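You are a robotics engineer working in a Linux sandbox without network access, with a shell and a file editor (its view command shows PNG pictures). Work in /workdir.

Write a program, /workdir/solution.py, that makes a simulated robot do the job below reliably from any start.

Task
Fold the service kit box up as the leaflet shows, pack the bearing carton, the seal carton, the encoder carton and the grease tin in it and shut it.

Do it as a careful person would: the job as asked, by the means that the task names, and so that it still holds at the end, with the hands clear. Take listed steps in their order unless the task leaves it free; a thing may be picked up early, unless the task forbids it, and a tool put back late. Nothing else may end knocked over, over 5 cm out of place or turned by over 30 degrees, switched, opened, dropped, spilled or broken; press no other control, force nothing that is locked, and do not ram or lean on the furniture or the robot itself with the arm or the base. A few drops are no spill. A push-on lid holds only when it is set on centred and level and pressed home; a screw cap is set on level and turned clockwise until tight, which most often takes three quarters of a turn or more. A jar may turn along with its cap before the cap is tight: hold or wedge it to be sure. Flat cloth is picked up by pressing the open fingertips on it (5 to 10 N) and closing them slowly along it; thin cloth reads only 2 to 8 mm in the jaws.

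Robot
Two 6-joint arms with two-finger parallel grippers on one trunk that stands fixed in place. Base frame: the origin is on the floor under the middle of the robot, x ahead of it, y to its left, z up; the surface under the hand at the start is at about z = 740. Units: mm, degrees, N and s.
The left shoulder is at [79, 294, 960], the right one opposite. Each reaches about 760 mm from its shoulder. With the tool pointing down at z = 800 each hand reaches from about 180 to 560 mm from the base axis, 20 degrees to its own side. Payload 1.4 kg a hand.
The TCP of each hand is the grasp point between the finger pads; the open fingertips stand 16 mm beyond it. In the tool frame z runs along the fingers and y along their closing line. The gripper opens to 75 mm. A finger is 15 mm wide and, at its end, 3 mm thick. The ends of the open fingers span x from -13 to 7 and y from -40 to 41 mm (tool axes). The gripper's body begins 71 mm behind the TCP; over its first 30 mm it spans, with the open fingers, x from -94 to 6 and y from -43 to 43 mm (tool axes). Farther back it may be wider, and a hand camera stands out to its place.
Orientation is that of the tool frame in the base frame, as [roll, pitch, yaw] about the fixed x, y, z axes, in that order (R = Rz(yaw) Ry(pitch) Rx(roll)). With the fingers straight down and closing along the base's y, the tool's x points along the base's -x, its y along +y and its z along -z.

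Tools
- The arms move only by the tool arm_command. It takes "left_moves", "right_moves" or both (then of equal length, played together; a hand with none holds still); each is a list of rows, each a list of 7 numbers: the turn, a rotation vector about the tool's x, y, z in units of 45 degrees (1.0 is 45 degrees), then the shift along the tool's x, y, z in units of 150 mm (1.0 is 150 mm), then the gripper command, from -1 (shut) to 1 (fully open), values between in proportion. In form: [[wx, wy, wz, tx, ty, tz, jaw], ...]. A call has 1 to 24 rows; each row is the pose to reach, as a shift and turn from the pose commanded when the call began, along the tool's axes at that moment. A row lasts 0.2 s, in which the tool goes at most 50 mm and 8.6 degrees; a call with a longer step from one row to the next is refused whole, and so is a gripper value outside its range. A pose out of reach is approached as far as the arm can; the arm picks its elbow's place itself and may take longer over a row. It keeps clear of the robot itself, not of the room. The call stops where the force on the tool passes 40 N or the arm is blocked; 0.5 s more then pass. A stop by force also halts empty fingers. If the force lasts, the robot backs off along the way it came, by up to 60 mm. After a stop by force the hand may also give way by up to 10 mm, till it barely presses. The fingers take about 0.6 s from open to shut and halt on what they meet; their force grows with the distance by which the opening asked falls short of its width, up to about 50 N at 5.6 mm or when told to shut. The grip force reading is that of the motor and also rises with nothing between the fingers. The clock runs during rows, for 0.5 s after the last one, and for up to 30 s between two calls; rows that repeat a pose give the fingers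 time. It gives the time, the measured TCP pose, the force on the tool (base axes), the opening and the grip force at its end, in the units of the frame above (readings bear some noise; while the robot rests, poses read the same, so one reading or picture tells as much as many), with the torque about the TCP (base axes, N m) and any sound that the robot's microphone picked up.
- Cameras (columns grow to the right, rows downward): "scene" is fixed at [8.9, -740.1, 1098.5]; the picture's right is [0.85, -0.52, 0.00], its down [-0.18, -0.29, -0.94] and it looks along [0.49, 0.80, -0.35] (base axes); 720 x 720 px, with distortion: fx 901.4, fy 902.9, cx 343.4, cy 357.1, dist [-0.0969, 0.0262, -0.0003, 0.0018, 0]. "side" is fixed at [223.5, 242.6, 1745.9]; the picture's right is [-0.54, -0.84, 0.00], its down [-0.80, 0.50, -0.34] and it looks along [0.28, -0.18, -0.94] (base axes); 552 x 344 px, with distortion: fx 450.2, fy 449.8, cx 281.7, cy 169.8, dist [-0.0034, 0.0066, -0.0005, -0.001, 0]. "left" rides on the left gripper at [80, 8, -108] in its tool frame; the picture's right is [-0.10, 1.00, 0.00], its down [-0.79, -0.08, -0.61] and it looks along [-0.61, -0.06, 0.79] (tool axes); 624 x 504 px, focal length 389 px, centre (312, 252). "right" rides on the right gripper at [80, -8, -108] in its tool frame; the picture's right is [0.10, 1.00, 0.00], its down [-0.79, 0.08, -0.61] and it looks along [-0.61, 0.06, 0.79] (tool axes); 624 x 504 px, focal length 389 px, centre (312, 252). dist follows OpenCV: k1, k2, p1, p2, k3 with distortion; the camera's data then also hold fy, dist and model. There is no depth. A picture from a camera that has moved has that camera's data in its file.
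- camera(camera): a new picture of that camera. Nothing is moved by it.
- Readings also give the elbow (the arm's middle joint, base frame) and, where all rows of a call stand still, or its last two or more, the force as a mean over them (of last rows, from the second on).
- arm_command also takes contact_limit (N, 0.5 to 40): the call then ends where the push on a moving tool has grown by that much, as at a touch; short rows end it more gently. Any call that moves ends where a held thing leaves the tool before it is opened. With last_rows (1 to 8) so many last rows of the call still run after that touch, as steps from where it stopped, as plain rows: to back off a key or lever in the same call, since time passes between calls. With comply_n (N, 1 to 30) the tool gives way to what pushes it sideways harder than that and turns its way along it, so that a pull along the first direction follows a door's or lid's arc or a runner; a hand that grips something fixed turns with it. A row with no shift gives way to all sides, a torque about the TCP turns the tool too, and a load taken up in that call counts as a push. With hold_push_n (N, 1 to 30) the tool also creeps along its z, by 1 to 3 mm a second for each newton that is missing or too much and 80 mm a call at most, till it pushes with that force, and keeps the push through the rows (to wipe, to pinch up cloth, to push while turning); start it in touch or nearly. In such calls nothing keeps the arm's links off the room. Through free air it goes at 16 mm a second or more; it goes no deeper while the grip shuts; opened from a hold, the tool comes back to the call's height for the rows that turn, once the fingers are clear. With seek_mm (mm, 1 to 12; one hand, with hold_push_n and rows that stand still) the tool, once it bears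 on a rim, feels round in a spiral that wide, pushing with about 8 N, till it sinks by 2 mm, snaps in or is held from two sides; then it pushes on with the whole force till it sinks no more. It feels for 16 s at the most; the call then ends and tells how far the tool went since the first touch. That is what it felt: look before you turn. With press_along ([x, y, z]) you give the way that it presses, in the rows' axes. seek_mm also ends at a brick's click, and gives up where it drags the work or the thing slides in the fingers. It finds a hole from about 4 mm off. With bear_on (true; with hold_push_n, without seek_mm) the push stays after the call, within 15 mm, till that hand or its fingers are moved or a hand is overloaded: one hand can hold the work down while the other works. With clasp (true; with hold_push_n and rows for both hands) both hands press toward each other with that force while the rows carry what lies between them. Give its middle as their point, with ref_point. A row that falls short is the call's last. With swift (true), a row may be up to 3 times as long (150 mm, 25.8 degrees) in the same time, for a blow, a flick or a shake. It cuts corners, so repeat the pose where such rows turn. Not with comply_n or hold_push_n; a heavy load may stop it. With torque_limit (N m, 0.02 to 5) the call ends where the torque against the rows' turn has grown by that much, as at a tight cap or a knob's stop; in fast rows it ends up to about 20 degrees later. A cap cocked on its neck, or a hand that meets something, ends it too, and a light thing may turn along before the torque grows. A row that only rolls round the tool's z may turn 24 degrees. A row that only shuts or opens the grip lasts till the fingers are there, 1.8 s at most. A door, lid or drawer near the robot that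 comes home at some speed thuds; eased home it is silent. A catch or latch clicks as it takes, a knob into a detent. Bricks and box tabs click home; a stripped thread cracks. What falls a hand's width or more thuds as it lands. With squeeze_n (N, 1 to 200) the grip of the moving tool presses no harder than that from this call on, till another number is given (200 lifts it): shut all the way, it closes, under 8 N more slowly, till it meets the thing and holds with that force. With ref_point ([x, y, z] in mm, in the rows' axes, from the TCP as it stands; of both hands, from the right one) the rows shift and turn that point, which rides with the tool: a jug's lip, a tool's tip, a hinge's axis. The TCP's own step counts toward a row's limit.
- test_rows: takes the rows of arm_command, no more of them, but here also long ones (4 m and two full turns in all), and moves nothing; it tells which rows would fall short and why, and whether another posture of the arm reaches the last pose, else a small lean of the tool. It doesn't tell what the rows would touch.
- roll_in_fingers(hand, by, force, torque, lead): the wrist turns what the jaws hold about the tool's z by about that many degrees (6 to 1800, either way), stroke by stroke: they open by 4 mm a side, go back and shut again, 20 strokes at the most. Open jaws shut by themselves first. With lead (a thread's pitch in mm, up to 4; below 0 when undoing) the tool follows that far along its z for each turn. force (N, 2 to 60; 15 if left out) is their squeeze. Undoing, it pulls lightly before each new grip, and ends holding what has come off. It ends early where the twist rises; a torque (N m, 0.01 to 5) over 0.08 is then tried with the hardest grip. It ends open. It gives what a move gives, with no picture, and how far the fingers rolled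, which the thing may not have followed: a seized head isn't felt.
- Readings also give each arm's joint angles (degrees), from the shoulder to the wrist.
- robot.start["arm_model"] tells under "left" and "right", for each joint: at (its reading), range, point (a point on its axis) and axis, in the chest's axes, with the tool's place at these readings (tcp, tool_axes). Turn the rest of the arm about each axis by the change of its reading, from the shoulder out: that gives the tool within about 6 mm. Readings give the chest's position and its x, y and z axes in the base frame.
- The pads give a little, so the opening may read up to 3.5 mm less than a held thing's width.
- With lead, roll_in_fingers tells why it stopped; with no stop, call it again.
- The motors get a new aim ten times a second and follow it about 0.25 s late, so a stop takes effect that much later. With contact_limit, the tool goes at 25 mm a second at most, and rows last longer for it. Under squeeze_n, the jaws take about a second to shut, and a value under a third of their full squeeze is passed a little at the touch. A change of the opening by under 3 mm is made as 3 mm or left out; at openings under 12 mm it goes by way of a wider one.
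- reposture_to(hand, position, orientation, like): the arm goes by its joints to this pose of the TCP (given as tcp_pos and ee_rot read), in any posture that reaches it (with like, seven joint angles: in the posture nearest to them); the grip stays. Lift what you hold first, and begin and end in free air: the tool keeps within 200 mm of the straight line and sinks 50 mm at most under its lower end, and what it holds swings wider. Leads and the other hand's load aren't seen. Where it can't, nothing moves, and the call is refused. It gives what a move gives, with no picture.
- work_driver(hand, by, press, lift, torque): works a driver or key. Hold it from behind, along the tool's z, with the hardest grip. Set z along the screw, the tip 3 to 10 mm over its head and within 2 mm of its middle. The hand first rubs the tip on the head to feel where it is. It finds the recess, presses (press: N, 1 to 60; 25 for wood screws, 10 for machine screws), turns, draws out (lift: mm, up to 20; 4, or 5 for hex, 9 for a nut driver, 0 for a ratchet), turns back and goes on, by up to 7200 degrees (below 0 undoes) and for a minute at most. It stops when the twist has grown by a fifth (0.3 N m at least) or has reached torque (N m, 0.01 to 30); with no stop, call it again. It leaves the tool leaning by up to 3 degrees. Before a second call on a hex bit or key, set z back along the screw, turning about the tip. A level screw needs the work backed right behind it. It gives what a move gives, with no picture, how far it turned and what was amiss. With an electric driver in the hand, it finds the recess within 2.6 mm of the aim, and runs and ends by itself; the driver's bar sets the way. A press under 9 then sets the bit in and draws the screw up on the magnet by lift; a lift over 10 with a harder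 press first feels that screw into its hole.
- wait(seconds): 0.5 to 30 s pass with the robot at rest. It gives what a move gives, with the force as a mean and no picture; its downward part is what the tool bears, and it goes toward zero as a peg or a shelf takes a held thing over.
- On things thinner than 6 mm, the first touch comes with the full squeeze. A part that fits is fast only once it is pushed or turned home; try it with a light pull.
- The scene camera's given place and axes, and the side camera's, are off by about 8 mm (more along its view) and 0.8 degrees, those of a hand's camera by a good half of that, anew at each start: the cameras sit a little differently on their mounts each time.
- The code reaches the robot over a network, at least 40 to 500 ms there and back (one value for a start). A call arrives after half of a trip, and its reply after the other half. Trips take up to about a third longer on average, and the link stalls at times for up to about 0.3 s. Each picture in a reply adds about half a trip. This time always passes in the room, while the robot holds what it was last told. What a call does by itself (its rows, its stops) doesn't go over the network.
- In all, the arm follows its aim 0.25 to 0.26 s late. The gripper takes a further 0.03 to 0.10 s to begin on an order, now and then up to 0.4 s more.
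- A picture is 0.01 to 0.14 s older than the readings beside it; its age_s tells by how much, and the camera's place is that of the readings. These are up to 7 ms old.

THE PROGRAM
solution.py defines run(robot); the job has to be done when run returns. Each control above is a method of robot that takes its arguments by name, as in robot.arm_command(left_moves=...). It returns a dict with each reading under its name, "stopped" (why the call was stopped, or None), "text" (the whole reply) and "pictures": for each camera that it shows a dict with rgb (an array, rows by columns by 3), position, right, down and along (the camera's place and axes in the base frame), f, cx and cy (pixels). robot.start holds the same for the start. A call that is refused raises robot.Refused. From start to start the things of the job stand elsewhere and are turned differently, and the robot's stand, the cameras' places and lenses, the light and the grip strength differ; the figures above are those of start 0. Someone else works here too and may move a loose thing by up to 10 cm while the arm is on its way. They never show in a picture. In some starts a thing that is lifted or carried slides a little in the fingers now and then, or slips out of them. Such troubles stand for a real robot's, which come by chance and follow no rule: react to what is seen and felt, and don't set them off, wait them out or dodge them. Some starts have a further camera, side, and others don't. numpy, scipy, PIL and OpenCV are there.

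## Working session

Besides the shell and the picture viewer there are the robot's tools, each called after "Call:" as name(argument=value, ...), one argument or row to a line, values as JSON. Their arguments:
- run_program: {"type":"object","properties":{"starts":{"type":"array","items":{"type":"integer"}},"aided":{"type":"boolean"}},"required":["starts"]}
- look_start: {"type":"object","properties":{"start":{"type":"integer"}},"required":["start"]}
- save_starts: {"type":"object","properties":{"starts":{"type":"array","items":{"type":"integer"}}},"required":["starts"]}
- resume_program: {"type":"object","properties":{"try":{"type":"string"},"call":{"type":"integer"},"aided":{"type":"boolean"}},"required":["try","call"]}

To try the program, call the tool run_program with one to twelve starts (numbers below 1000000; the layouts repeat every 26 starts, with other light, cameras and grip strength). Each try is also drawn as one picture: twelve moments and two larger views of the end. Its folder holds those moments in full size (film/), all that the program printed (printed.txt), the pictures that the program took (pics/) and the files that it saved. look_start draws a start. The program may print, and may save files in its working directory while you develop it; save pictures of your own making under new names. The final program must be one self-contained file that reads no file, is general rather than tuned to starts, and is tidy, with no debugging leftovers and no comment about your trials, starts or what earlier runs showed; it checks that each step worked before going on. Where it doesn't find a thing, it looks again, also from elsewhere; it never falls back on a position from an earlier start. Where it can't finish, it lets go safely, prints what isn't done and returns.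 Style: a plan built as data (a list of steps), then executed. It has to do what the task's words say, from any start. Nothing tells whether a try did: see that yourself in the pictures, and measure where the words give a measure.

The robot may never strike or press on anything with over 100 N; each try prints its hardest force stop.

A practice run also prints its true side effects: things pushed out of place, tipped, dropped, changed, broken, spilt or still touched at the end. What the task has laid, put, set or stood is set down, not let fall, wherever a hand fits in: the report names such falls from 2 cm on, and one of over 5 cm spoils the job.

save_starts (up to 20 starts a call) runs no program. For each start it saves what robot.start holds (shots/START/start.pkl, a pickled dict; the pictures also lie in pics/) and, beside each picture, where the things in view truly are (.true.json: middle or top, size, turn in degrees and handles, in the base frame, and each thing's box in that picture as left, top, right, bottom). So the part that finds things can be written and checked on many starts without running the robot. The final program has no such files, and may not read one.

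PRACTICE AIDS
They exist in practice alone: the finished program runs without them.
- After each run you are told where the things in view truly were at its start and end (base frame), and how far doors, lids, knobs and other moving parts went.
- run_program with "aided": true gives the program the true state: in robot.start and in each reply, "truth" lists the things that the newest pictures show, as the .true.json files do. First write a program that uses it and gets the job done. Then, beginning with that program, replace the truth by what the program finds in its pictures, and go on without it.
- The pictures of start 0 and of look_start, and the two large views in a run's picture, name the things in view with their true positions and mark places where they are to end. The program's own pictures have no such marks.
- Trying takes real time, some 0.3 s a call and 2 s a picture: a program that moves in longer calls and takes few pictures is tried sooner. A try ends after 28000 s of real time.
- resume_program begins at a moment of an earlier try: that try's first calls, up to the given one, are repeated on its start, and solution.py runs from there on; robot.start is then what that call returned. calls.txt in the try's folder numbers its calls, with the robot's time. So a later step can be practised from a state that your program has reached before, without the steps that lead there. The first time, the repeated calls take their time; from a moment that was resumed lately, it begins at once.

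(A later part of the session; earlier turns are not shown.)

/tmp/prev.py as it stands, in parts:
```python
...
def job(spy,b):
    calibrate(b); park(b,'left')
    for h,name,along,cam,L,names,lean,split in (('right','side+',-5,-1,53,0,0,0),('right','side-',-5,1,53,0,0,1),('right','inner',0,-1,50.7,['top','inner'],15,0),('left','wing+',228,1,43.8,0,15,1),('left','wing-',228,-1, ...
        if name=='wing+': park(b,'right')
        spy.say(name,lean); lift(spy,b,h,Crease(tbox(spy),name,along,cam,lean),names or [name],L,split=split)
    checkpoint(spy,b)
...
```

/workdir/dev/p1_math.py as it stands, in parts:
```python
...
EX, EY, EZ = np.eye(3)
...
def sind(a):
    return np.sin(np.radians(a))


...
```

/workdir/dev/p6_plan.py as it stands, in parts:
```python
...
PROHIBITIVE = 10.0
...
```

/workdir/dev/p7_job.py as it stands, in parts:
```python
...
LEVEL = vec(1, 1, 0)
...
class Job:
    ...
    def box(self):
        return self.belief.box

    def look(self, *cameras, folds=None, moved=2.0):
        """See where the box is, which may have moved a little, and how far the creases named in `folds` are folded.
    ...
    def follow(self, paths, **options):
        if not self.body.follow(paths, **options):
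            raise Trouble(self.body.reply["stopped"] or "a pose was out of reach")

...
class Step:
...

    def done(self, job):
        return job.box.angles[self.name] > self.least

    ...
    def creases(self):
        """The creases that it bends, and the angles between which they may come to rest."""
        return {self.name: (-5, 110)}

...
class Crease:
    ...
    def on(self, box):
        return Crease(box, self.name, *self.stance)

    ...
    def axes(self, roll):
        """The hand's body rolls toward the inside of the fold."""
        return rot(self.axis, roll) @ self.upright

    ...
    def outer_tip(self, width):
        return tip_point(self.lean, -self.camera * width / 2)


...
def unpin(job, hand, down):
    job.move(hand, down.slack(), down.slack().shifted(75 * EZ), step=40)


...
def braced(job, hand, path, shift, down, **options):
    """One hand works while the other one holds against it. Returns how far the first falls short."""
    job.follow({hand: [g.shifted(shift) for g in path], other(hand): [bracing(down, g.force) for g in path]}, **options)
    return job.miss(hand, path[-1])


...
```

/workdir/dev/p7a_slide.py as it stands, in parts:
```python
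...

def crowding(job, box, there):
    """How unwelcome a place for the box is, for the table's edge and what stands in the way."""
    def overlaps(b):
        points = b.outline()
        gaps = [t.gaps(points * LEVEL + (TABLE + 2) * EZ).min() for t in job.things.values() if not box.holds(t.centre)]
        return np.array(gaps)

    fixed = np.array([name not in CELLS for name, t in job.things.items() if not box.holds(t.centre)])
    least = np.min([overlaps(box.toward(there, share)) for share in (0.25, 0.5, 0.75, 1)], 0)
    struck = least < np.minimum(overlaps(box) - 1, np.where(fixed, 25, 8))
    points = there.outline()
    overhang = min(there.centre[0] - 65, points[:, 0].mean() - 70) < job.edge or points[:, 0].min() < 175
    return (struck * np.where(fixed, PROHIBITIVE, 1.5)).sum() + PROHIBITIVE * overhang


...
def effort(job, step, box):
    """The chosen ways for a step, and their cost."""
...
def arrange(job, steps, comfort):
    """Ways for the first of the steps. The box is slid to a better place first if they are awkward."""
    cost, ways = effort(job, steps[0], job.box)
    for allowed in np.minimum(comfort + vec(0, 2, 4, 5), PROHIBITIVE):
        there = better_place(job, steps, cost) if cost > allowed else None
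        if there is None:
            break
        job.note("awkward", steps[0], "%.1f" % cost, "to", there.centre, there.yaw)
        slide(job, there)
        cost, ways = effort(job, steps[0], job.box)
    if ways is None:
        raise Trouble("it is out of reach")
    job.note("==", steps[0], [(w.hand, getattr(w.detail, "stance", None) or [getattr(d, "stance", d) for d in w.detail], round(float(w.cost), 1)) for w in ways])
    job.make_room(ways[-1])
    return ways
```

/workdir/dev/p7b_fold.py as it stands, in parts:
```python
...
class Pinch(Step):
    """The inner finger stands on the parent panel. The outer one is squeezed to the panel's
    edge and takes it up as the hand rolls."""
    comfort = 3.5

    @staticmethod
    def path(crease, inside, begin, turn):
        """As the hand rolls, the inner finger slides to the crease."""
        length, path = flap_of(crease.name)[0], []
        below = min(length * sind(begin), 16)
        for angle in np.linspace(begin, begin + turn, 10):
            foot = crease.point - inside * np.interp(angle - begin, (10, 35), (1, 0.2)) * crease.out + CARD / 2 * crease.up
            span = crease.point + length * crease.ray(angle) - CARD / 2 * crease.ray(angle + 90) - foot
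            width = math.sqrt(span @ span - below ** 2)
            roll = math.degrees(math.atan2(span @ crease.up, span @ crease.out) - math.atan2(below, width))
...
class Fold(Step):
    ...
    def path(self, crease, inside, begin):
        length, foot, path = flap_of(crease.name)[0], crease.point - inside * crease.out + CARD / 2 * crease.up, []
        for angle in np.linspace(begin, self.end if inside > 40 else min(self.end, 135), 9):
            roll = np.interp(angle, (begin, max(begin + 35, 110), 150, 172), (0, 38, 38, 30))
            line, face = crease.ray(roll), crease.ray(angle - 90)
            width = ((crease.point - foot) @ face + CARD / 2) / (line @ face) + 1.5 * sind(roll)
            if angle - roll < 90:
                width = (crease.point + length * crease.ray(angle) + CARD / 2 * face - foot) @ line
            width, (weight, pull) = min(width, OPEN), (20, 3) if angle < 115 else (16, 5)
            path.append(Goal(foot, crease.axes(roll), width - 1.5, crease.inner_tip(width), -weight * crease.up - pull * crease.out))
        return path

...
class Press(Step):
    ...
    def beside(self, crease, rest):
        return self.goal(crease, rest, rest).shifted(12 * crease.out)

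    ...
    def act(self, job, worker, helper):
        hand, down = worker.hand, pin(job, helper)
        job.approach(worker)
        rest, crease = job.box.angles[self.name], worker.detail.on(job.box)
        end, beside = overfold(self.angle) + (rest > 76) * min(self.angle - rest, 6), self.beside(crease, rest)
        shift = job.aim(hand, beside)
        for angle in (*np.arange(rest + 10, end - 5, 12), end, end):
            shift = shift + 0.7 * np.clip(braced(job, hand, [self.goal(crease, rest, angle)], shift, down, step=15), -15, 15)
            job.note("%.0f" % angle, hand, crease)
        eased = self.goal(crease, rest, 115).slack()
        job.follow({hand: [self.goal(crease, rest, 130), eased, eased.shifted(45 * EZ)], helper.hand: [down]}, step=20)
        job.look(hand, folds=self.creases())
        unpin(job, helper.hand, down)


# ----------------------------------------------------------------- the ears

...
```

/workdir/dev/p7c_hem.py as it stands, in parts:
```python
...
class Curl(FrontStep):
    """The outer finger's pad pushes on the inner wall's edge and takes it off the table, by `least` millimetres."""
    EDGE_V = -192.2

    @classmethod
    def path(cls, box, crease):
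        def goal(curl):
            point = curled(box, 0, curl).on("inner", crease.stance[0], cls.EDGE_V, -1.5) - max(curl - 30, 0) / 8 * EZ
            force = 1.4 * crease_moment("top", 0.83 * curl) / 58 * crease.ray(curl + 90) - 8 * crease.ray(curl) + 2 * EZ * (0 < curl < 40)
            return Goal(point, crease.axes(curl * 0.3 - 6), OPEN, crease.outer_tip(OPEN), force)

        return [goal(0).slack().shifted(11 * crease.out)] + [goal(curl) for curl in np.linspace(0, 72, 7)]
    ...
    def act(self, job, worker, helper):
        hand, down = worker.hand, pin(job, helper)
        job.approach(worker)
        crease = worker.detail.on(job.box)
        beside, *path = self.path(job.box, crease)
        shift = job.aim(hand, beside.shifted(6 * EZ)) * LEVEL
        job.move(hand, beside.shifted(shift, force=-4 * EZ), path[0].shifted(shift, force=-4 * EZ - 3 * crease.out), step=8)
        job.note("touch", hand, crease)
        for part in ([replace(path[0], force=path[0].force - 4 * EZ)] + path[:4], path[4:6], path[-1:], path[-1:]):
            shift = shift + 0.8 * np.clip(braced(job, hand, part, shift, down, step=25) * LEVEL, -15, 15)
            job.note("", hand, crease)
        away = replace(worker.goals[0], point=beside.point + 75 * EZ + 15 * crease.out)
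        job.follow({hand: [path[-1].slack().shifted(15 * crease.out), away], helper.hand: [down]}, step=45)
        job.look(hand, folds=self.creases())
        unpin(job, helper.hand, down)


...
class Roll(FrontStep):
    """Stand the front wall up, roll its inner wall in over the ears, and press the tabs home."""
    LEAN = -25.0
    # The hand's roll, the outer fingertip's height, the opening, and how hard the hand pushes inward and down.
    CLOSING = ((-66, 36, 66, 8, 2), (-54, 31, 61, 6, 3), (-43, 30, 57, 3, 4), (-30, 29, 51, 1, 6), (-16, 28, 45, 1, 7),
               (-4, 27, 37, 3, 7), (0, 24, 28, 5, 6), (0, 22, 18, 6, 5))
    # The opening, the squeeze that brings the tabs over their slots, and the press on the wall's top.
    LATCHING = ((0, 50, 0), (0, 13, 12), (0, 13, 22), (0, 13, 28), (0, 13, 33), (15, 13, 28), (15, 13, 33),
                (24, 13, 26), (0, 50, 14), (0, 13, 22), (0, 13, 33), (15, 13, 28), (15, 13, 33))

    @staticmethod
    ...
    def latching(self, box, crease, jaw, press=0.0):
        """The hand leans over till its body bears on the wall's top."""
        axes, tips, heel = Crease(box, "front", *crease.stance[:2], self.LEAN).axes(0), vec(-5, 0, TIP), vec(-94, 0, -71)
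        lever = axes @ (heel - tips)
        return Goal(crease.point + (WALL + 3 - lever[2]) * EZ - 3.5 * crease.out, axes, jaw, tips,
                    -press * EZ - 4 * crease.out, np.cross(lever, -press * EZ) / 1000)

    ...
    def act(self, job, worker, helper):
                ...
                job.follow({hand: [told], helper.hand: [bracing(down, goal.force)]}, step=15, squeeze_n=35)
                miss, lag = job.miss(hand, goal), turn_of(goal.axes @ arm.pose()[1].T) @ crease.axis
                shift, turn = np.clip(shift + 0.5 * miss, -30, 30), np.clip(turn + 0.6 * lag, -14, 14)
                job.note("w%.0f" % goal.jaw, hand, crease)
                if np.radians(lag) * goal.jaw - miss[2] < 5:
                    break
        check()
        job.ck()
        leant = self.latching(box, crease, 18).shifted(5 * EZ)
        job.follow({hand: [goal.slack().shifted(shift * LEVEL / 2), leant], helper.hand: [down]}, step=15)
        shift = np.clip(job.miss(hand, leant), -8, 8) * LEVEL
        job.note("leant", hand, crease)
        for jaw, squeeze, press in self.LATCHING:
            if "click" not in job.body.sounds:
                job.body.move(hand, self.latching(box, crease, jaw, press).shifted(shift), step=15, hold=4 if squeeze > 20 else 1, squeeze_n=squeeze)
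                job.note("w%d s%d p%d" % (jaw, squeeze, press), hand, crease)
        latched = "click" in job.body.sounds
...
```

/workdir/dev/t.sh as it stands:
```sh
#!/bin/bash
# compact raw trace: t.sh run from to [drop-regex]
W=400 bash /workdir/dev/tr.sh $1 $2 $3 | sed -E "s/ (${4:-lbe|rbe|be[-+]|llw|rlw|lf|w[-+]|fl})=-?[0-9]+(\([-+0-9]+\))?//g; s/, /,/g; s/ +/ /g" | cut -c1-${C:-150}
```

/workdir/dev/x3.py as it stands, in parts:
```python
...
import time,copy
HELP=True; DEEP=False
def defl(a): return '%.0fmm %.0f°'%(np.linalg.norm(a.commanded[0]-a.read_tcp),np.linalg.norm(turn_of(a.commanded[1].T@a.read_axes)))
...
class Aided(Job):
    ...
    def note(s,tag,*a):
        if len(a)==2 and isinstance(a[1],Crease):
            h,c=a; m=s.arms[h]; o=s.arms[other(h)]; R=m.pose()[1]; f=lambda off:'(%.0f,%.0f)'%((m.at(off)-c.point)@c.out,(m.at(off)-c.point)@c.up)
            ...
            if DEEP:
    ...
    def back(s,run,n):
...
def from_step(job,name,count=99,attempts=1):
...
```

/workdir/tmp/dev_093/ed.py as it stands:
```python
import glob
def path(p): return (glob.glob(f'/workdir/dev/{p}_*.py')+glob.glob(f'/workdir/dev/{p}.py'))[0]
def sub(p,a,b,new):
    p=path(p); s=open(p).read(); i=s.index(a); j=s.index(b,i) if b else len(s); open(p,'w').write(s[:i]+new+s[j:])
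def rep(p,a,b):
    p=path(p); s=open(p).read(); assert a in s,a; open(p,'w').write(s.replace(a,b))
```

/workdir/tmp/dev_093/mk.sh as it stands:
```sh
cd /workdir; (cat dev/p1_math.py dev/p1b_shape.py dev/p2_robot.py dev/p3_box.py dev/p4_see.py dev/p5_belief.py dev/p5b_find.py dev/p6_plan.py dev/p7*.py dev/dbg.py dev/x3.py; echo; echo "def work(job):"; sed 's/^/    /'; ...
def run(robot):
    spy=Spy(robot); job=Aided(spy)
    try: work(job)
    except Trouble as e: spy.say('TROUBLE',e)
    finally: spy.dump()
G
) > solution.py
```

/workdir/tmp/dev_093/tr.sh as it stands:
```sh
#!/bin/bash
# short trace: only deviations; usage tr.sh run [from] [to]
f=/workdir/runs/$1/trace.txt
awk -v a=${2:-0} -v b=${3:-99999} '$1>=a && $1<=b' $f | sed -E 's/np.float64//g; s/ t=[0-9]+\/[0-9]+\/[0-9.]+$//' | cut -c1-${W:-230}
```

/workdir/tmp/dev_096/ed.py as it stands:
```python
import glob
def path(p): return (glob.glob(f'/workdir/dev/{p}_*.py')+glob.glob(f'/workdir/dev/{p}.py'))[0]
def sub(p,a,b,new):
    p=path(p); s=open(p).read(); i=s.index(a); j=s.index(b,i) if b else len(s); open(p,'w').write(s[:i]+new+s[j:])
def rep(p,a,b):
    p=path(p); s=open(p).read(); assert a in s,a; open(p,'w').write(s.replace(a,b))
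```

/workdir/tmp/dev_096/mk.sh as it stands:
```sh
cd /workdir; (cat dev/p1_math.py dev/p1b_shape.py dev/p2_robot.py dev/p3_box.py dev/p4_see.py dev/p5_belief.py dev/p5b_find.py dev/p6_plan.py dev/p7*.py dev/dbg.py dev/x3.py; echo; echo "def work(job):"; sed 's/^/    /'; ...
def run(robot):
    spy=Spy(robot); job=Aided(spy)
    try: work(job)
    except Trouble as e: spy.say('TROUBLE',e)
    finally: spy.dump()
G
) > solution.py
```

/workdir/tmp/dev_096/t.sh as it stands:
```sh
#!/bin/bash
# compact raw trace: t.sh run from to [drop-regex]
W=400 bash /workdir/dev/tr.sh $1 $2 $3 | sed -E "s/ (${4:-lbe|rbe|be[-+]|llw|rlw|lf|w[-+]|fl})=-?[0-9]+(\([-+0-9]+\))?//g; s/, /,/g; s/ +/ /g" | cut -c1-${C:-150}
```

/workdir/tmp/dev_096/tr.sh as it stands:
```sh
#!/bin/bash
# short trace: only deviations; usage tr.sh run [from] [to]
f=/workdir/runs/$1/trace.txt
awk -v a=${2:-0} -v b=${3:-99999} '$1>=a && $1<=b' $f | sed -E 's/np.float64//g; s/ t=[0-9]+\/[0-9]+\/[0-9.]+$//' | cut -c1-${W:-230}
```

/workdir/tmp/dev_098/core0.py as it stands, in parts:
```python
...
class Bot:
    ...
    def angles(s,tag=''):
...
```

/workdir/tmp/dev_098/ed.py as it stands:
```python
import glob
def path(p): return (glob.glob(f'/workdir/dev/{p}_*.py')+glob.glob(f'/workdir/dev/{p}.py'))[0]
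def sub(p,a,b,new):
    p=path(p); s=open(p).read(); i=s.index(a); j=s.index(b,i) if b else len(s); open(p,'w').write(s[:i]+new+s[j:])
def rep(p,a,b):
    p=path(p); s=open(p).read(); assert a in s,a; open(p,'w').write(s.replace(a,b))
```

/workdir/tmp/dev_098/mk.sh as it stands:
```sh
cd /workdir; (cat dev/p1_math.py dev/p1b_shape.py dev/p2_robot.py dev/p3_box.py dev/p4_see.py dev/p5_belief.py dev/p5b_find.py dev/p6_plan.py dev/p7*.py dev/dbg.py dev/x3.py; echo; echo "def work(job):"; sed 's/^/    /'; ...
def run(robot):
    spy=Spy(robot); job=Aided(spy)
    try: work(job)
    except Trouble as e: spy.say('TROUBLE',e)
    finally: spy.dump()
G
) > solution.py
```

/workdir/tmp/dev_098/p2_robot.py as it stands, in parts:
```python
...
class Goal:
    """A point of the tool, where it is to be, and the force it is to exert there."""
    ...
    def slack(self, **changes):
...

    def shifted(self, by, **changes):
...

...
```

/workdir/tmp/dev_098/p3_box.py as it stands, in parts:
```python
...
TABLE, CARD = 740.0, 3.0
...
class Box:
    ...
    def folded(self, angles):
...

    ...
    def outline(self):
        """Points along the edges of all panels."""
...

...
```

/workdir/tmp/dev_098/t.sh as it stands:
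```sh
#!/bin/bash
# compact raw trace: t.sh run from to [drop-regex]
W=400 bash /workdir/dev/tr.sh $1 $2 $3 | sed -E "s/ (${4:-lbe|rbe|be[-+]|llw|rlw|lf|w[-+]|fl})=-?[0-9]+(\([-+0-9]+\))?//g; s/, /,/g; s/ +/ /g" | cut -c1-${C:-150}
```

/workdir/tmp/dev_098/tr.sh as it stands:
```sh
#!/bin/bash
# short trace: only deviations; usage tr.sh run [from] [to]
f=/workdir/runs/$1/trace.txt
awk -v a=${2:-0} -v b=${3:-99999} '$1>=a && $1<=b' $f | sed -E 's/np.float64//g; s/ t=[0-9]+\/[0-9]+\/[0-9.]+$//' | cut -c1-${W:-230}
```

```bash
cd /workdir; f(){ C=150 bash dev/t.sh $1 $2 $3 | sed -E 's/ (ls|rs)=[0-9]+//g; s/ \| \[[-0-9,]*\]//; s/ [0-9]+mm [0-9]+°//'; }; f 110_start22 398 421; f 110_start3 362 392;  f 110_start17 418 446 | tail -22
```

```text
398 out (15,41) in (-14,110) ph-67 w75 S0 [2,-3,-4] wt=41 iw=4 fw=69 lfe=88 rfe=89 @385,-35,-14
399 out (10,42) in (-19,111) ph-67 w75 S1 [-2,-3,0] wt=41 iw=4 fw=76 lfe=88 rfe=89 @385,-35,-14
400 out (6,42) in (-23,112) ph-67 w75 S0 [1,-3,-1] wt=41 iw=4 fw=81 lfe=88 rfe=89 @385,-35,-14
400 CHECKPOINT 400
401 w66 out (2,39) in (-25,100) ph-66 w66 S0 [-2,-4,1] wt=41 iw=4 fw=86 lfe=89 rfe=89 @385,-35,-14
402 w61 out (1,31) in (-34,80) ph-54 w60 S0 [0,-2,-1] wt=52 iw=6 fw=86 lfe=89 rfe=89 @385,-35,-14
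403 w57 out (5,28) in (-37,67) ph-43 w57 S1 [-1,0,1] wt=67 iw=10 fw=84 lfe=89 rfe=89 @385,-35,-14
404 w51 out (3,30) in (-40,56) ph-30 w51 S1 [-1,-1,4] wt=72 iw=18 fw=86 lfe=92 rfe=92 @385,-35,-14
405 w45 out (1,31) in (-42,45) ph-17 w45 S1 [-1,0,7] wt=66 iw=40 fw=89 lfe=95 rfe=95 @385,-35,-14
406 w37 out (-1,31) in (-36,33) ph-4 w35 S1 [6,0,6] wt=63 iw=66 fw=89 lfe=92 rfe=92 @384,-35,-14
407 w28 out (-1,28) in (-30,29) ph-1 w28 S4 [0,-3,8] wt=62 iw=81 fw=89 lfe=91 rfe=91 @384,-35,-14
408 w18 out (-3,28) in (-22,29) ph-1 w20 S10 [1,-3,7] wt=60 iw=95 fw=90 lfe=91 rfe=91 @384,-35,-14
409 w18 out (-2,28) in (-22,28) ph-1 w19 S6 [0,-2,8] wt=61 iw=97 fw=90 lfe=91 rfe=91 @384,-35,-14
410 w18 out (-2,27) in (-21,27) ph-1 w19 S4 [1,-2,8] wt=62 iw=97 fw=90 lfe=91 rfe=91 @384,-35,-14
410 CHECKPOINT 410
411 leant out (-1,27) in (-19,28) ph-2 w19 S4 [-6,-3,2] wt=64 iw=96 fw=89 lfe=90 rfe=90 @384,-35,-14
412 w0 s50 p0 out (-2,27) in (-10,27) ph-1 w8 S53 [3,1,3] wt=66 iw=114 fw=90 lfe=90 rfe=90 @384,-35,-14
413 w0 s13 p12 out (-1,26) in (-11,26) ph-3 w9 S15 [3,-2,12] wt=66 iw=114 fw=90 lfe=90 rfe=90 @384,-35,-14
414 w0 s13 p22 out (-0,24) in (-10,25) ph-3 w10 S16 [7,-3,19] wt=68 iw=112 fw=90 lfe=90 rfe=90 @384,-35,-14
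415 w0 s13 p28 out (0,23) in (-10,23) ph-3 w10 S11 [6,-1,26] wt=72 iw=108 fw=90 lfe=90 rfe=90 @384,-35,-14
416 w0 s13 p33 out (2,19) in (-8,19) ph-3 w10 S12 [5,-1,28] wt=79 iw=101 fw=90 lfe=90 rfe=90 @384,-35,-14
417 ! heard: click,click
417 w15 s13 p28 out (4,20) in (-11,21) ph-3 w15 S0 [0,-3,25] wt=84 iw=95 fw=90 lfe=90 rfe=90 @384,-35,-14
421 look rs [[3,-2,0]] [(124,0),(289,1)] box 376,-36,-15 d(-7,-1,-0.6) s-=89 s+=89 fe-=90 fe+=90 fr=90 to=84(-4) in=95(+5) 
421 CHECKPOINT 421
421 LEFT []
362 w66 out (1,39) in (-25,100) ph-67 w66 S1 [-2,-3,0] fw=89 wt=41 iw=7 rfe=93 lfe=91 @377,2,-1
363 w61 out (2,30) in (-33,80) ph-54 w60 S0 [1,-2,1] fw=87 wt=50 iw=8 rfe=92 lfe=90 @377,2,-1
364 w57 out (2,29) in (-40,69) ph-44 w58 S1 [-2,-2,1] fw=90 wt=55 iw=15 rfe=97 lfe=95 @377,2,-1
365 w51 out (7,25) in (-37,50) ph-29 w50 S0 [-1,0,3] fw=87 wt=82 iw=16 rfe=92 lfe=90 @377,2,-1
366 w45 out (7,25) in (-38,38) ph-16 w47 S0 [-3,-2,5] fw=88 wt=97 iw=18 rfe=90 lfe=90 @377,2,-1
367 w37 out (0,27) in (-34,30) ph-4 w35 S2 [-4,-5,5] fw=88 wt=97 iw=32 rfe=90 lfe=90 @377,2,-1
368 w28 out (-1,27) in (-29,28) ph-1 w28 S5 [-2,-5,4] fw=88 wt=97 iw=43 rfe=90 lfe=90 @377,2,-1
369 w18 out (-2,27) in (-21,28) ph-0 w19 S7 [-1,-2,6] fw=90 wt=97 iw=59 rfe=90 lfe=90 @377,2,-1
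370 w18 out (-2,27) in (-20,27) ph-1 w19 S6 [-1,-2,10] fw=90 wt=98 iw=59 rfe=90 lfe=90 @377,2,-1
370 CHECKPOINT 370
371 leant out (-1,33) in (-19,33) ph-2 w19 S5 [-5,-5,2] fw=90 wt=98 iw=60 rfe=90 lfe=90 @377,2,-1
372 w0 s50 p0 out (-0,33) in (-14,34) ph-4 w14 S49 [5,-3,5] fw=89 wt=83 iw=83 rfe=90 lfe=90 @377,2,-1
373 w0 s13 p12 out (-0,31) in (-15,32) ph-4 w14 S13 [8,-1,14] fw=89 wt=83 iw=83 rfe=90 lfe=90 @377,2,-1
374 w0 s13 p22 out (0,24) in (-15,26) ph-6 w16 S14 [9,-3,19] fw=89 wt=83 iw=83 rfe=90 lfe=90 @377,2,-1
375 w0 s13 p28 out (1,19) in (-16,21) ph-7 w17 S13 [8,-3,23] fw=89 wt=83 iw=83 rfe=90 lfe=90 @377,2,-1
376 w0 s13 p33 out (1,18) in (-16,19) ph-7 w17 S13 [10,-4,27] fw=89 wt=83 iw=83 rfe=90 lfe=90 @377,2,-1
377 w15 s13 p28 out (1,19) in (-16,21) ph-7 w17 S13 [3,-6,24] fw=89 wt=83 iw=83 rfe=90 lfe=90 @377,2,-1
378 w15 s13 p33 out (1,18) in (-16,19) ph-7 w17 S13 [11,-2,27] fw=89 wt=83 iw=83 rfe=90 lfe=90 @377,2,-1
379 w24 s13 p26 out (6,18) in (-18,19) ph-5 w24 S0 [4,-4,22] fw=89 wt=83 iw=83 rfe=90 lfe=90 @377,2,-1
380 w0 s50 p14 out (-1,20) in (-14,21) ph-5 w13 S41 [0,-4,13] fw=89 wt=74 iw=98 rfe=90 lfe=90 @377,2,-1
381 w0 s13 p22 out (-1,19) in (-14,20) ph-5 w14 S13 [4,-4,19] fw=89 wt=73 iw=99 rfe=90 lfe=90 @377,2,-1
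382 w0 s13 p33 out (1,15) in (-13,16) ph-5 w14 S12 [7,-4,28] fw=89 wt=73 iw=99 rfe=90 lfe=90 @377,2,-1
383 w15 s13 p28 out (1,17) in (-14,18) ph-4 w15 S1 [4,-2,24] fw=89 wt=73 iw=99 rfe=90 lfe=90 @377,2,-1
384 w15 s13 p33 out (2,13) in (-13,14) ph-4 w15 S0 [3,-3,26] fw=89 wt=74 iw=98 rfe=90 lfe=90 @377,2,-1
392 look sslr fr,to,in [[-1,-2,1],[2,0,1]] [(342,1),(621,0),(112,0),(79,0)] box 382,2,-1 d(5,0,0.0) s-=89(-3) s+=84 fe-=88 fe+=86(-6) fr=52 to=56(-3) 
392 LEFT ['roll inner']
420 w51 out (7,23) in (-38,47) ph-28 w51 S1 [0,-1,6] lfe=90 fw=84 wt=89 iw=14 rfe=90 @339,-81,0
421 w45 out (7,30) in (-37,42) ph-15 w45 S0 [-1,-2,8] lfe=89 fw=84 wt=91 iw=19 rfe=89 @339,-81,0
422 w37 out (-1,27) in (-37,30) ph-5 w37 S1 [4,-1,4] lfe=91 fw=90 wt=96 iw=29 rfe=92 @339,-81,0
423 w28 out (-2,27) in (-29,27) ph-1 w28 S6 [-1,-3,5] lfe=91 fw=90 wt=98 iw=42 rfe=91 @339,-81,0
424 w18 out (-2,26) in (-20,27) ph-1 w19 S6 [0,-3,6] lfe=91 fw=90 wt=98 iw=59 rfe=91 @339,-81,0
424 CHECKPOINT 424
425 leant out (-1,27) in (-20,28) ph-2 w19 S5 [-4,-4,3] lfe=90 fw=90 wt=98 iw=60 rfe=90 @339,-81,0
426 w0 s50 p0 out (-1,28) in (-16,28) ph-3 w15 S56 [-2,-3,5] lfe=90 fw=89 wt=88 iw=76 rfe=90 @339,-81,0
427 w0 s13 p12 out (-1,27) in (-16,28) ph-5 w16 S15 [3,-2,15] lfe=90 fw=89 wt=88 iw=76 rfe=90 @339,-81,0
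428 w0 s13 p22 out (1,25) in (-15,27) ph-5 w16 S15 [9,-3,21] lfe=90 fw=89 wt=88 iw=76 rfe=90 @339,-81,0
429 w0 s13 p28 out (1,23) in (-15,25) ph-6 w16 S13 [8,-3,26] lfe=90 fw=89 wt=88 iw=76 rfe=90 @339,-81,0
430 w0 s13 p33 out (2,21) in (-15,23) ph-5 w16 S12 [8,-2,29] lfe=90 fw=89 wt=88 iw=76 rfe=90 @339,-81,0
431 w15 s13 p28 out (1,23) in (-15,25) ph-6 w16 S12 [5,-3,26] lfe=90 fw=89 wt=88 iw=76 rfe=90 @339,-81,0
432 w15 s13 p33 out (2,21) in (-14,22) ph-5 w16 S12 [5,-4,29] lfe=90 fw=89 wt=88 iw=76 rfe=90 @339,-81,0
433 w24 s13 p26 out (8,23) in (-16,25) ph-5 w24 S0 [0,-4,26] lfe=90 fw=89 wt=88 iw=76 rfe=90 @339,-81,0
434 w0 s50 p14 out (-0,24) in (-15,25) ph-5 w15 S55 [4,-3,15] lfe=90 fw=89 wt=85 iw=80 rfe=90 @339,-81,0
435 w0 s13 p22 out (1,24) in (-15,25) ph-5 w16 S14 [6,-3,22] lfe=90 fw=89 wt=85 iw=81 rfe=90 @339,-81,0
436 w0 s13 p33 out (1,21) in (-14,22) ph-5 w16 S14 [10,-1,28] lfe=90 fw=89 wt=84 iw=81 rfe=90 @338,-81,-1
437 w15 s13 p28 out (1,23) in (-15,24) ph-5 w16 S7 [6,-2,27] lfe=90 fw=89 wt=85 iw=81 rfe=90 @338,-81,-1
438 w15 s13 p33 out (1,21) in (-15,22) ph-5 w16 S8 [9,-2,30] lfe=90 fw=89 wt=85 iw=80 rfe=90 @338,-81,-1
446 look sslr fr,to,in [[0,-2,1],[0,-1,1]] [(323,0),(654,0),(81,1),(75,0)] box 329,-76,-0 d(-9,5,0.7) s-=87(-6) s+=85 fe-=88 fe+=88(-4) fr=52 to=56(-4
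446 LEFT ['roll inner']
```

```bash
cd /workdir/dev; python3 - <<'EOF'
from ed import *
sub('p7c','    LEAN = -25.0','    @staticmethod\n    def raising','''    LEAN = -20.0
    # The hand's roll, the outer fingertip's height, the opening, and how hard the hand pushes inward and down.
    CLOSING = ((-66, 36, 66, 8, 2), (-54, 31, 62, 6, 3), (-43, 29, 59, 3, 4), (-30, 26, 54, 1, 6), (-16, 23, 47, 1, 8),
               (-4, 20, 37, 3, 10), (0, 15, 30, 5, 12), (0, 9, 25, 6, 14))
    # The opening, the squeeze that brings the tabs over their slots, and the press on the wall's top.
    LATCHING = ((0, 50, 0), (0, 13, 0), (0, 13, 12), (0, 13, 22), (0, 13, 28), (0, 13, 33), (15, 13, 28), (15, 13, 33),
                (24, 13, 26), (0, 50, 0), (0, 13, 22), (0, 13, 33), (15, 13, 28), (15, 13, 33))

''')
rep('p7c','leant = self.latching(box, crease, 18).shifted(5 * EZ)','leant = self.latching(box, crease, 25).shifted(5 * EZ)')
EOF
cd ..; cat > tmp/b1.txt <<'EOF'
job.back('110_start3',344)
from_step(job,'roll inner',1,1)
EOF
bash dev/mk.sh < tmp/b1.txt; python3 -c "import solution"; ls runs/110_start{1,3,6,17}/ | grep ck_ | tr '\n' ' '
cat > dev/r.sh <<'EOF'
#!/bin/bash
C=170 bash /workdir/dev/t.sh $1 $2 $3 | sed -E 's/ (ls|rs|lfe)=[0-9]+//g; s/ \| \[[-0-9,]*\]//; s/ [0-9]+mm [0-9]+°//; s/ @.*//' | grep -v CHECKP
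EOF
```

```text
ck_149.pkl ck_16.pkl ck_200.pkl ck_255.pkl ck_300.pkl ck_317.pkl ck_334.pkl ck_366.pkl ck_383.pkl ck_433.pkl ck_451.pkl ck_484.pkl ck_492.pkl ck_74.pkl ck_93.pkl ck_157.pkl ck_16.pkl ck_198.pkl ck_238.pkl ck_270.pkl ck_285.pkl ck_313.pkl ck_330.pkl ck_365.pkl ck_383.pkl ck_415.pkl ck_424.pkl ck_60.pkl ck_78.pkl ck_106.pkl ck_146.pkl ck_16.pkl ck_187.pkl ck_217.pkl ck_234.pkl ck_263.pkl ck_280.pkl ck_327.pkl ck_344.pkl ck_361.pkl ck_370.pkl ck_45.pkl ck_62.pkl ck_135.pkl ck_153.pkl ck_16.pkl ck_194.pkl ck_235.pkl ck_264.pkl ck_281.pkl ck_297.pkl ck_314.pkl ck_347.pkl ck_378.pkl ck_407.pkl ck_418.pkl ck_61.pkl ck_78.pkl 
```

Call:
resume_program(
  try="110_start3",
  call=344,
  aided=true,
)

```text
start 3: the program ran to its end; ended at 769 s after 48 calls; force stops 0; side effects: none; picture: runs/111_start3/film.png
truly, at the start (base frame, mm): service kit box middle [396.0, -126.0, 741.0], turned -21.0 degrees; bearing carton middle [249.0, -349.0, 748.0], turned 89.0 degrees; service kit box inside top [397.0, -125.0, 743.0], turned -21.0 degrees; seal carton middle [406.0, -490.0, 748.0], turned 38.0 degrees; encoder carton middle [607.0, 362.0, 749.0], turned 141.0 degrees; grease tin middle [323.0, 404.0, 749.0], turned -61.0 degrees; service kit box front wall middle [357.0, -227.0, 741.0], turned to -0.0 degrees (shut 90.0, open 0.0); service kit box wall top middle [346.0, -255.0, 741.0], turned to -0.0 degrees (shut 90.0, open 0.0); service kit box inner wall middle [335.0, -282.0, 741.0], turned to -0.0 degrees (shut 90.0, open 0.0); service kit box right front ear middle [467.0, -270.0, 741.0], turned to -0.0 degrees (shut 90.0, open 0.0); service kit box left front ear middle [247.0, -183.0, 741.0], turned to -0.0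 degrees (shut 90.0, open 0.0); service kit box left back ear middle [325.0, 17.0, 741.0], turned to 0.0 degrees (shut 90.0, open 0.0); service kit box right side middle [506.0, -169.0, 741.0], turned to 0.0 degrees (shut 90.0, open 0.0); service kit box left side middle [286.0, -83.0, 741.0], turned to 0.0 degrees (shut 90.0, open 0.0); service kit box left lid wing middle [374.0, 113.0, 741.0], turned to 0.0 degrees (shut 90.0, open 0.0); service kit box back wall middle [436.0, -26.0, 741.0], turned to -0.0 degrees (shut 90.0, open 0.0)
truly, at the end (base frame, mm): service kit box middle [399.0, -36.0, 741.0], turned 0.0 degrees; bearing carton middle [249.0, -349.0, 748.0], turned 89.0 degrees; service kit box inside top [399.0, -35.0, 743.0], turned 0.0 degrees; seal carton middle [406.0, -490.0, 748.0], turned 38.0 degrees; encoder carton middle [607.0, 362.0, 749.0], turned 141.0 degrees; grease tin middle [323.0, 404.0, 749.0], turned -61.0 degrees; service kit box wall top middle [399.0, -115.0, 795.0], turned to 81.9 degrees (shut 90.0, open 0.0); service kit box left front ear middle [337.0, -115.0, 768.0], turned to 89.6 degrees (shut 90.0, open 0.0); service kit box inner wall middle [399.0, -111.0, 769.0], turned to 97.2 degrees (shut 90.0, open 0.0); service kit box front wall middle [399.0, -118.0, 768.0], turned to 89.5 degrees (shut 90.0, open 0.0); service kit box left back ear middle [337.0, 43.0, 768.0], turned to 88.0 degrees (shut 90.0, open 0.0); service kit box left side middle [308.0, -36.0, 768.0], turned to 89.8 degrees (shut 90.0, open 0.0); service kit box right back ear middle [462.0, 43.0, 769.0], turned to 88.1 degrees (shut 90.0, open 0.0); service kit box back wall middle [399.0, 72.0, 742.0], turned to 0.1 degrees (shut 90.0, open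 0.0); service kit box right front ear middle [462.0, -115.0, 769.0], turned to 89.6 degrees (shut 90.0, open 0.0); service kit box right side middle [491.0, -36.0, 768.0], turned to 88.9 degrees (shut 90.0, open 0.0)
truly, parts that move: service kit box front wall turns from 90 (shut) to 0 (open) degrees: -0 at the start, -1.3 to 90.5 on the way, 89.5 at the end; service kit box wall top turns from 90 (shut) to 0 (open) degrees: -0 at the start, -0.2 to 97.1 on the way, 81.9 at the end; service kit box inner wall turns from 90 (shut) to 0 (open) degrees: -0 at the start, -0.1 to 108.1 on the way, 97.2 at the end; service kit box right front ear turns from 90 (shut) to 0 (open) degrees: -0 at the start, -14.7 to 157.2 on the way, 89.6 at the end; service kit box left front ear turns from 90 (shut) to 0 (open) degrees: -0 at the start, -68.6 to 155.4 on the way, 89.6 at the end; service kit box left back ear turns from 90 (shut) to 0 (open) degrees: 0 at the start, -68.5 to 155.2 on the way, 88 at the end; service kit box right side turns from 90 (shut) to 0 (open) degrees: 0 at the start, 0 to 143.5 on the way, 88.9 at the end; service kit box left side turns from 90 (shut) to 0 (open) degrees: 0 at the start, 0 to 159.1 on the way, 89.8 at the end
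```

```bash
cd /workdir; bash dev/r.sh 111_start3 360 420
```

```text
360 look l [[-1,0,0]] [(61,0)] box 406,-39,-0 d(7,-3,-0.5) s-=89 s+=81 fe-=88 fe+=82 fr=24 to=41 in=7 
363 look r [[0,-1,0]] [(218,3)] box 406,-39,-0 d(7,-3,-0.4) s-=89 s+=81 fe-=88 fe+=82 fr=24 to=41 in=7 
366 out (43,13) in (8,80) ph-63 w75 S0 [2,-2,-1] fw=24 wt=41 iw=7 rfe=82
367 out (39,21) in (5,88) ph-64 w75 S0 [0,-2,-2] fw=30 wt=41 iw=7 rfe=82
368 out (35,28) in (3,95) ph-65 w75 S0 [0,0,0] fw=39 wt=41 iw=7 rfe=82
369 out (30,33) in (-1,102) ph-66 w75 S0 [-1,-1,-4] fw=48 wt=41 iw=7 rfe=82
370 out (24,38) in (-6,106) ph-67 w75 S0 [6,-6,-5] fw=56 wt=41 iw=7 rfe=82
371 out (21,39) in (-8,108) ph-67 w75 S0 [-1,-3,-1] fw=61 wt=41 iw=7 rfe=83
372 out (16,41) in (-13,111) ph-67 w75 S0 [1,-5,-1] fw=68 wt=41 iw=7 rfe=85
373 out (10,41) in (-19,110) ph-68 w75 S0 [0,-2,0] fw=76 wt=41 iw=7 rfe=86
374 out (6,40) in (-23,110) ph-68 w75 S0 [1,-3,-1] fw=81 wt=41 iw=7 rfe=88
375 w66 out (-1,40) in (-27,101) ph-67 w66 S0 [2,-5,1] fw=90 wt=41 iw=7 rfe=96
376 w66 out (-1,39) in (-27,100) ph-67 w66 S1 [1,-3,0] fw=90 wt=41 iw=7 rfe=96
377 w62 out (2,31) in (-35,82) ph-54 w63 S0 [6,-4,-2] fw=86 wt=50 iw=8 rfe=91
378 w59 out (4,31) in (-39,72) ph-44 w60 S1 [-2,-1,3] fw=89 wt=51 iw=16 rfe=94
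379 w54 out (9,21) in (-39,47) ph-28 w55 S1 [-2,-1,3] fw=84 wt=88 iw=16 rfe=90
380 w47 out (8,26) in (-38,38) ph-15 w47 S1 [3,-2,7] fw=85 wt=87 iw=30 rfe=89
381 w37 out (0,14) in (-36,17) ph-5 w37 S1 [-1,-2,4] fw=89 wt=97 iw=44 rfe=90
382 w30 out (-1,10) in (-30,10) ph-0 w29 S2 [-2,-4,5] fw=89 wt=97 iw=57 rfe=90
383 w25 out (-1,10) in (-25,10) ph-0 w24 S5 [-1,-4,8] fw=89 wt=97 iw=63 rfe=90
384 leant out (-1,12) in (-24,12) ph-2 w24 S4 [-6,-2,0] fw=89 wt=97 iw=63 rfe=90
385 w0 s50 p0 out (-1,13) in (-10,14) ph-2 w9 S53 [-1,-1,3] fw=90 wt=72 iw=108 rfe=90
386 w0 s13 p0 out (-1,13) in (-10,14) ph-2 w9 S14 [0,-1,1] fw=90 wt=72 iw=108 rfe=90
387 w0 s13 p12 out (-1,11) in (-11,11) ph-2 w9 S14 [4,0,11] fw=90 wt=74 iw=106 rfe=90
388 ! heard: click,click
388 w0 s13 p22 out (-1,9) in (-11,9) ph-3 w9 S15 [0,-2,21] fw=90 wt=81 iw=99 rfe=90
392 look rs [[3,-1,0]] [(92,0),(296,0)] box 404,-38,-0 d(5,-2,-0.4) s-=90 s+=89(+3) fe-=90 fe+=90 fr=90 to=82 in=97(+3) 
392 LEFT []
```

```bash
cd /workdir; C=135 bash dev/t.sh 110_start1 155 197 | grep -v "look r \["; C=135 bash dev/t.sh 110_start17 96 104; C=150 bash dev/t.sh 110_start3 300 327 | grep -v "look . \["; C=150 bash dev/t.sh 110_start17 338 347 | grep -v "look . \["
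```

```text
157 stand out (49,-2) in (-26,-1) ph-0 w75 S0 [0,-1,7] 20mm 2° | [0,0,1] ls=70 rs=30 @332,-111,1
158 at w70.4 out (43,-4) in (-27,-3) ph-1 w70 S0 [6,1,17] 55mm 7° | [1,0,-1] ls=70 rs=30 @332,-111,1
159 at w62.1 out (35,11) in (-25,-3) ph12 w62 S0 [5,0,17] 71mm 12° | [0,1,1] ls=70 rs=50 @330,-111,1
160 ! stopped in row 4 (right hand): the force on the tool passed its limit at 40 N (the readings are from after the stop); the command
164 look r s+ [[18,-1,0]] [(66,0),(203,0),(345,1)] box 311,-108,-1 d(-3,-2,-0.5) s-=70 s+=30 
164 == fold side+ [('right',(-28,1,0),0.8)]
172 stand out (51,-4) in (-22,-2) ph-2 w73 S0 [-3,-2,9] 16mm 1° | [0,1,0] ls=70 rs=30 @314,-106,0
173 at w67.9 out (44,-5) in (-25,-4) ph-1 w70 S0 [5,0,19] 51mm 7° | [-1,0,-1] ls=70 rs=30 @314,-106,0
174 at w59.7 out (33,8) in (-25,-4) ph12 w59 S0 [6,0,18] 65mm 11° | [0,0,-1] ls=70 rs=50 @312,-106,-1
175 at w48.3 out (21,16) in (-23,-4) ph25 w48 S0 [5,-2,17] 80mm 15° | [0,-1,1] ls=70 rs=63 @306,-104,-1
176 ! stopped in row 2 (right hand): the force on the tool passed its limit at 40 N (the readings are from after the stop); the command
180 look r s+ [[22,-4,0]] [(63,0),(171,0),(321,1)] box 288,-103,-1 d(-3,-3,-0.1) s-=69 s+=31 
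180 == fold side+ [('right',(-28,1,-10),0.9)]
188 stand out (52,-5) in (-23,-1) ph-2 w75 S0 [-3,-1,11] 16mm 1° | [0,-1,0] ls=69 rs=31 @291,-100,-1
189 at w67.6 out (42,-5) in (-25,-4) ph-1 w68 S0 [7,0,18] 45mm 6° | [-1,0,0] ls=69 rs=32 @293,-100,-1
190 at w59.4 out (35,8) in (-24,-4) ph12 w60 S0 [6,2,16] 57mm 10° | [0,-1,0] ls=69 rs=53 @292,-100,-1
191 at w48.1 out (22,16) in (-21,-4) ph25 w47 S0 [9,-1,16] 70mm 14° | [0,0,1] ls=69 rs=67 @286,-98,-2
192 ! stopped in row 4 (right hand): the held thing left the tool; the commanded pose is now the measured one
193 at w34.2 out (3,16) in (-23,-4) ph37 w32 S0 [4,-2,21] 75mm 15° | [-1,0,-1] ls=69 rs=89 @275,-94,-2
194 at w22.8 out (-7,10) in (-25,-3) ph37 w22 S0 [6,-3,17] 70mm 14° | [1,0,0] ls=69 rs=102 @274,-94,-2
195 at w16.4 out (-12,6) in (-25,-3) ph37 w16 S0 [6,-2,19] 70mm 15° | [1,1,0] ls=69 rs=111 @274,-93,-2
196 at w16.4 out (-12,6) in (-25,-3) ph37 w16 S0 [5,-2,19] 70mm 15° | [0,0,0] ls=69 rs=110 @274,-93,-2
101 ! stopped in row 3 (right hand): the force on the tool passed its limit at 40 N (the readings are from after the stop); the command
101 TROUBLE pinch side+ stopped in row 3 (right hand): the force on the tool passed its limit at 40 N (the readings are from after the 
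302 touch out (109,-4) in (35,4) ph-6 w75 S1 [-7,-4,3] 12mm 3° | [-3,3,18] rfe=88 lfe=88 rs=84 ls=84 @376,3,-1
303 out (99,35) in (24,29) ph4 w75 S1 [-3,-9,2] 39mm 8° | [-2,6,18] fw=11 wt=10 iw=10 rfe=88 lfe=88 rs=84 ls=84 @376,3,-1
304 out (94,42) in (21,26) ph13 w75 S2 [-2,-9,2] 46mm 9° | [-3,3,15] fw=12 wt=14 iw=13 rfe=88 lfe=88 rs=84 ls=84 @376,3,-1
305 out (74,45) in (3,23) ph17 w75 S0 [-6,-6,1] 43mm 9° | [-4,3,16] wt=14 iw=2 rfe=88 lfe=88 rs=84 ls=84 @376,3,-1
306 out (35,33) in (-39,22) ph9 w75 S0 [-8,-4,1] 4mm 0° | [-3,3,15] wt=11 iw=2 rfe=88 lfe=88 rs=84 ls=84 @376,3,-1
309 look r fr,to [[-2,2,0]] [(66,0),(255,2)] box 382,1,-1 d(6,-2,0.1) s-=83(+6) s+=83 fe-=88 fe+=80(+11) to=11 in=2 
309 HELPED front ear+
310 == curl top [('right',(0,1,-8),2.2),('left',[-15,20],1.0)]
319 touch out (106,-3) in (32,7) ph-7 w75 S1 [0,-2,2] 10mm 2° | [-2,1,18] wt=11 iw=3 rfe=80 lfe=88 rs=83 ls=83 @376,2,-1
320 out (85,38) in (10,36) ph1 w75 S1 [-5,-7,2] 24mm 5° | [-1,4,14] fw=7 wt=33 iw=16 rfe=80 lfe=88 rs=83 ls=83 @376,3,-1
321 out (84,40) in (10,28) ph9 w75 S1 [-4,-7,4] 25mm 5° | [-2,2,15] fw=8 wt=35 iw=16 rfe=80 lfe=88 rs=83 ls=83 @376,3,-1
322 out (80,43) in (7,25) ph14 w75 S1 [-5,-8,1] 30mm 6° | [-2,1,14] fw=8 wt=41 iw=17 rfe=80 lfe=88 rs=83 ls=83 @376,3,-1
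323 out (76,44) in (4,25) ph15 w75 S2 [-5,-6,3] 33mm 7° | [-3,2,14] fw=7 wt=46 iw=17 rfe=80 lfe=88 rs=83 ls=83 @376,3,-1
326 look r fr,to [[0,1,-1]] [(75,0),(228,6)] box 380,1,-1 d(4,-2,0.1) s-=83(+4) s+=83 fe-=88 fe+=80 to=19 in=5(-5) 
327 CHECKPOINT 327
327 == hoist front [('right',(15,1,8),3.1),('left',[-15,20],0.9)]
340 touch out (109,-3) in (34,6) ph-7 w75 S1 [2,-3,0] 9mm 2° | [-1,2,16] ls=84 lfe=87 rfe=89 rs=85 @341,-41,-15
341 out (100,33) in (26,28) ph4 w75 S1 [-4,-8,1] 38mm 8° | [1,2,12] ls=82 lfe=87 fw=10 wt=10 iw=9 rfe=89 rs=85 @341,-41,-15
342 out (94,43) in (21,27) ph13 w75 S1 [-3,-10,2] 44mm 9° | [0,2,11] ls=82 lfe=87 fw=13 wt=14 iw=13 rfe=89 rs=85 @341,-41,-15
343 out (64,45) in (-8,26) ph15 w75 S0 [-5,-4,2] 31mm 7° | [0,2,10] ls=82 lfe=87 wt=6 rfe=98 rs=83 @341,-41,-15
344 out (42,35) in (-31,24) ph9 w75 S0 [4,4,-1] 1mm 1° | [1,3,12] ls=82 lfe=87 wt=6 rfe=89 rs=83 @341,-41,-15
347 look r fr,to [[-1,1,0]] [(89,0),(253,1)] box 332,-37,-15 d(-9,4,0.4) s-=82(+5) s+=83 fe-=87 fe+=84(+8) to=6 
347 HELPED front ear+
```

```bash
cd /workdir/dev; python3 - <<'EOF'
from ed import *
sub('p7c','    EDGE_V = -192.2\n','    def done(self, job):\n        return job.box.on("inner"','''    EDGE_V, JAW = -192.2, 40.0
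    # How the three creases bend as the edge goes up, and the push that this takes.
    SHAPES = ((0, 0, 0, 8), (6, 6, 6, 9), (10, 14, 12, 9), (11, 26, 15, 8), (11, 38, 16, 7), (11, 50, 17, 6), (10, 60, 18, 5))

    @classmethod
    def path(cls, box, crease):
        path, rest = [], max(box.angles["top"] + box.angles["inner"], 0)
        for wall, top, inner, push in cls.SHAPES:
            shape = box.folded({"front": wall, "top": top + rest * (1 - top / 90), "inner": inner})
            point = shape.on("inner", crease.stance[0], cls.EDGE_V, -CARD / 2) - 57 * sind(rest) * EZ
            path.append(Goal(point, crease.axes(0.4 * top - 10), cls.JAW, crease.outer_tip(cls.JAW), -push * crease.out + 2 * EZ * (0 < top < 20)))
        return [path[0].slack().shifted(11 * crease.out)] + path

''')
sub('p7c','        for part in ([replace(path[0], force=path[0].force - 4 * EZ)] + path[:4]','        job.look(hand, folds=self.creases())\n        unpin(job, helper.hand, down)\n\n\nclass Hoist','''        for part in ([replace(path[0], force=path[0].force - 4 * EZ)] + path, path[-1:]):
            shift = shift + 0.8 * np.clip(braced(job, hand, part, shift, down, step=25) * LEVEL, -12, 12)
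            job.note("", hand, crease)
        away = replace(worker.goals[0], point=beside.point + 85 * EZ + 15 * crease.out)
        job.follow({hand: [path[-1].slack().shifted(15 * crease.out), away], helper.hand: [down]}, step=45)
''')
rep('p7b','(20, 3) if angle < 115','(20, 2) if angle < 115')
rep('x3','HELP=True','HELP=False')
rep('p7a','''    cost, ways = effort(job, steps[0], job.box)
    for allowed''','''    cost, ways = effort(job, steps[0], job.box)
    cost += PROHIBITIVE * overhangs(job.box, job.edge - 25)
    for allowed''')
rep('p7a','''    points = there.outline()
    overhang = min(there.centre[0] - 65, points[:, 0].mean() - 70) < job.edge or points[:, 0].min() < 175
    return (struck * np.where(fixed, PROHIBITIVE, 1.5)).sum() + PROHIBITIVE * overhang
''','''    return (struck * np.where(fixed, PROHIBITIVE, 3)).sum() + PROHIBITIVE * (overhangs(there, job.edge) or there.outline()[:, 0].min() < 175)
''')
rep('p7a','''def crowding(''','''def overhangs(box, edge):
    return min(box.centre[0] - 65, box.outline()[:, 0].mean() - 70) < edge


def crowding(''')
EOF
cd ..; cat > tmp/b1.txt <<'EOF'
job.back('110_start17',330)
from_step(job,'curl top',3,3)
EOF
bash dev/mk.sh < tmp/b1.txt; python3 -c "import solution"
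```

```text
(no output)
```

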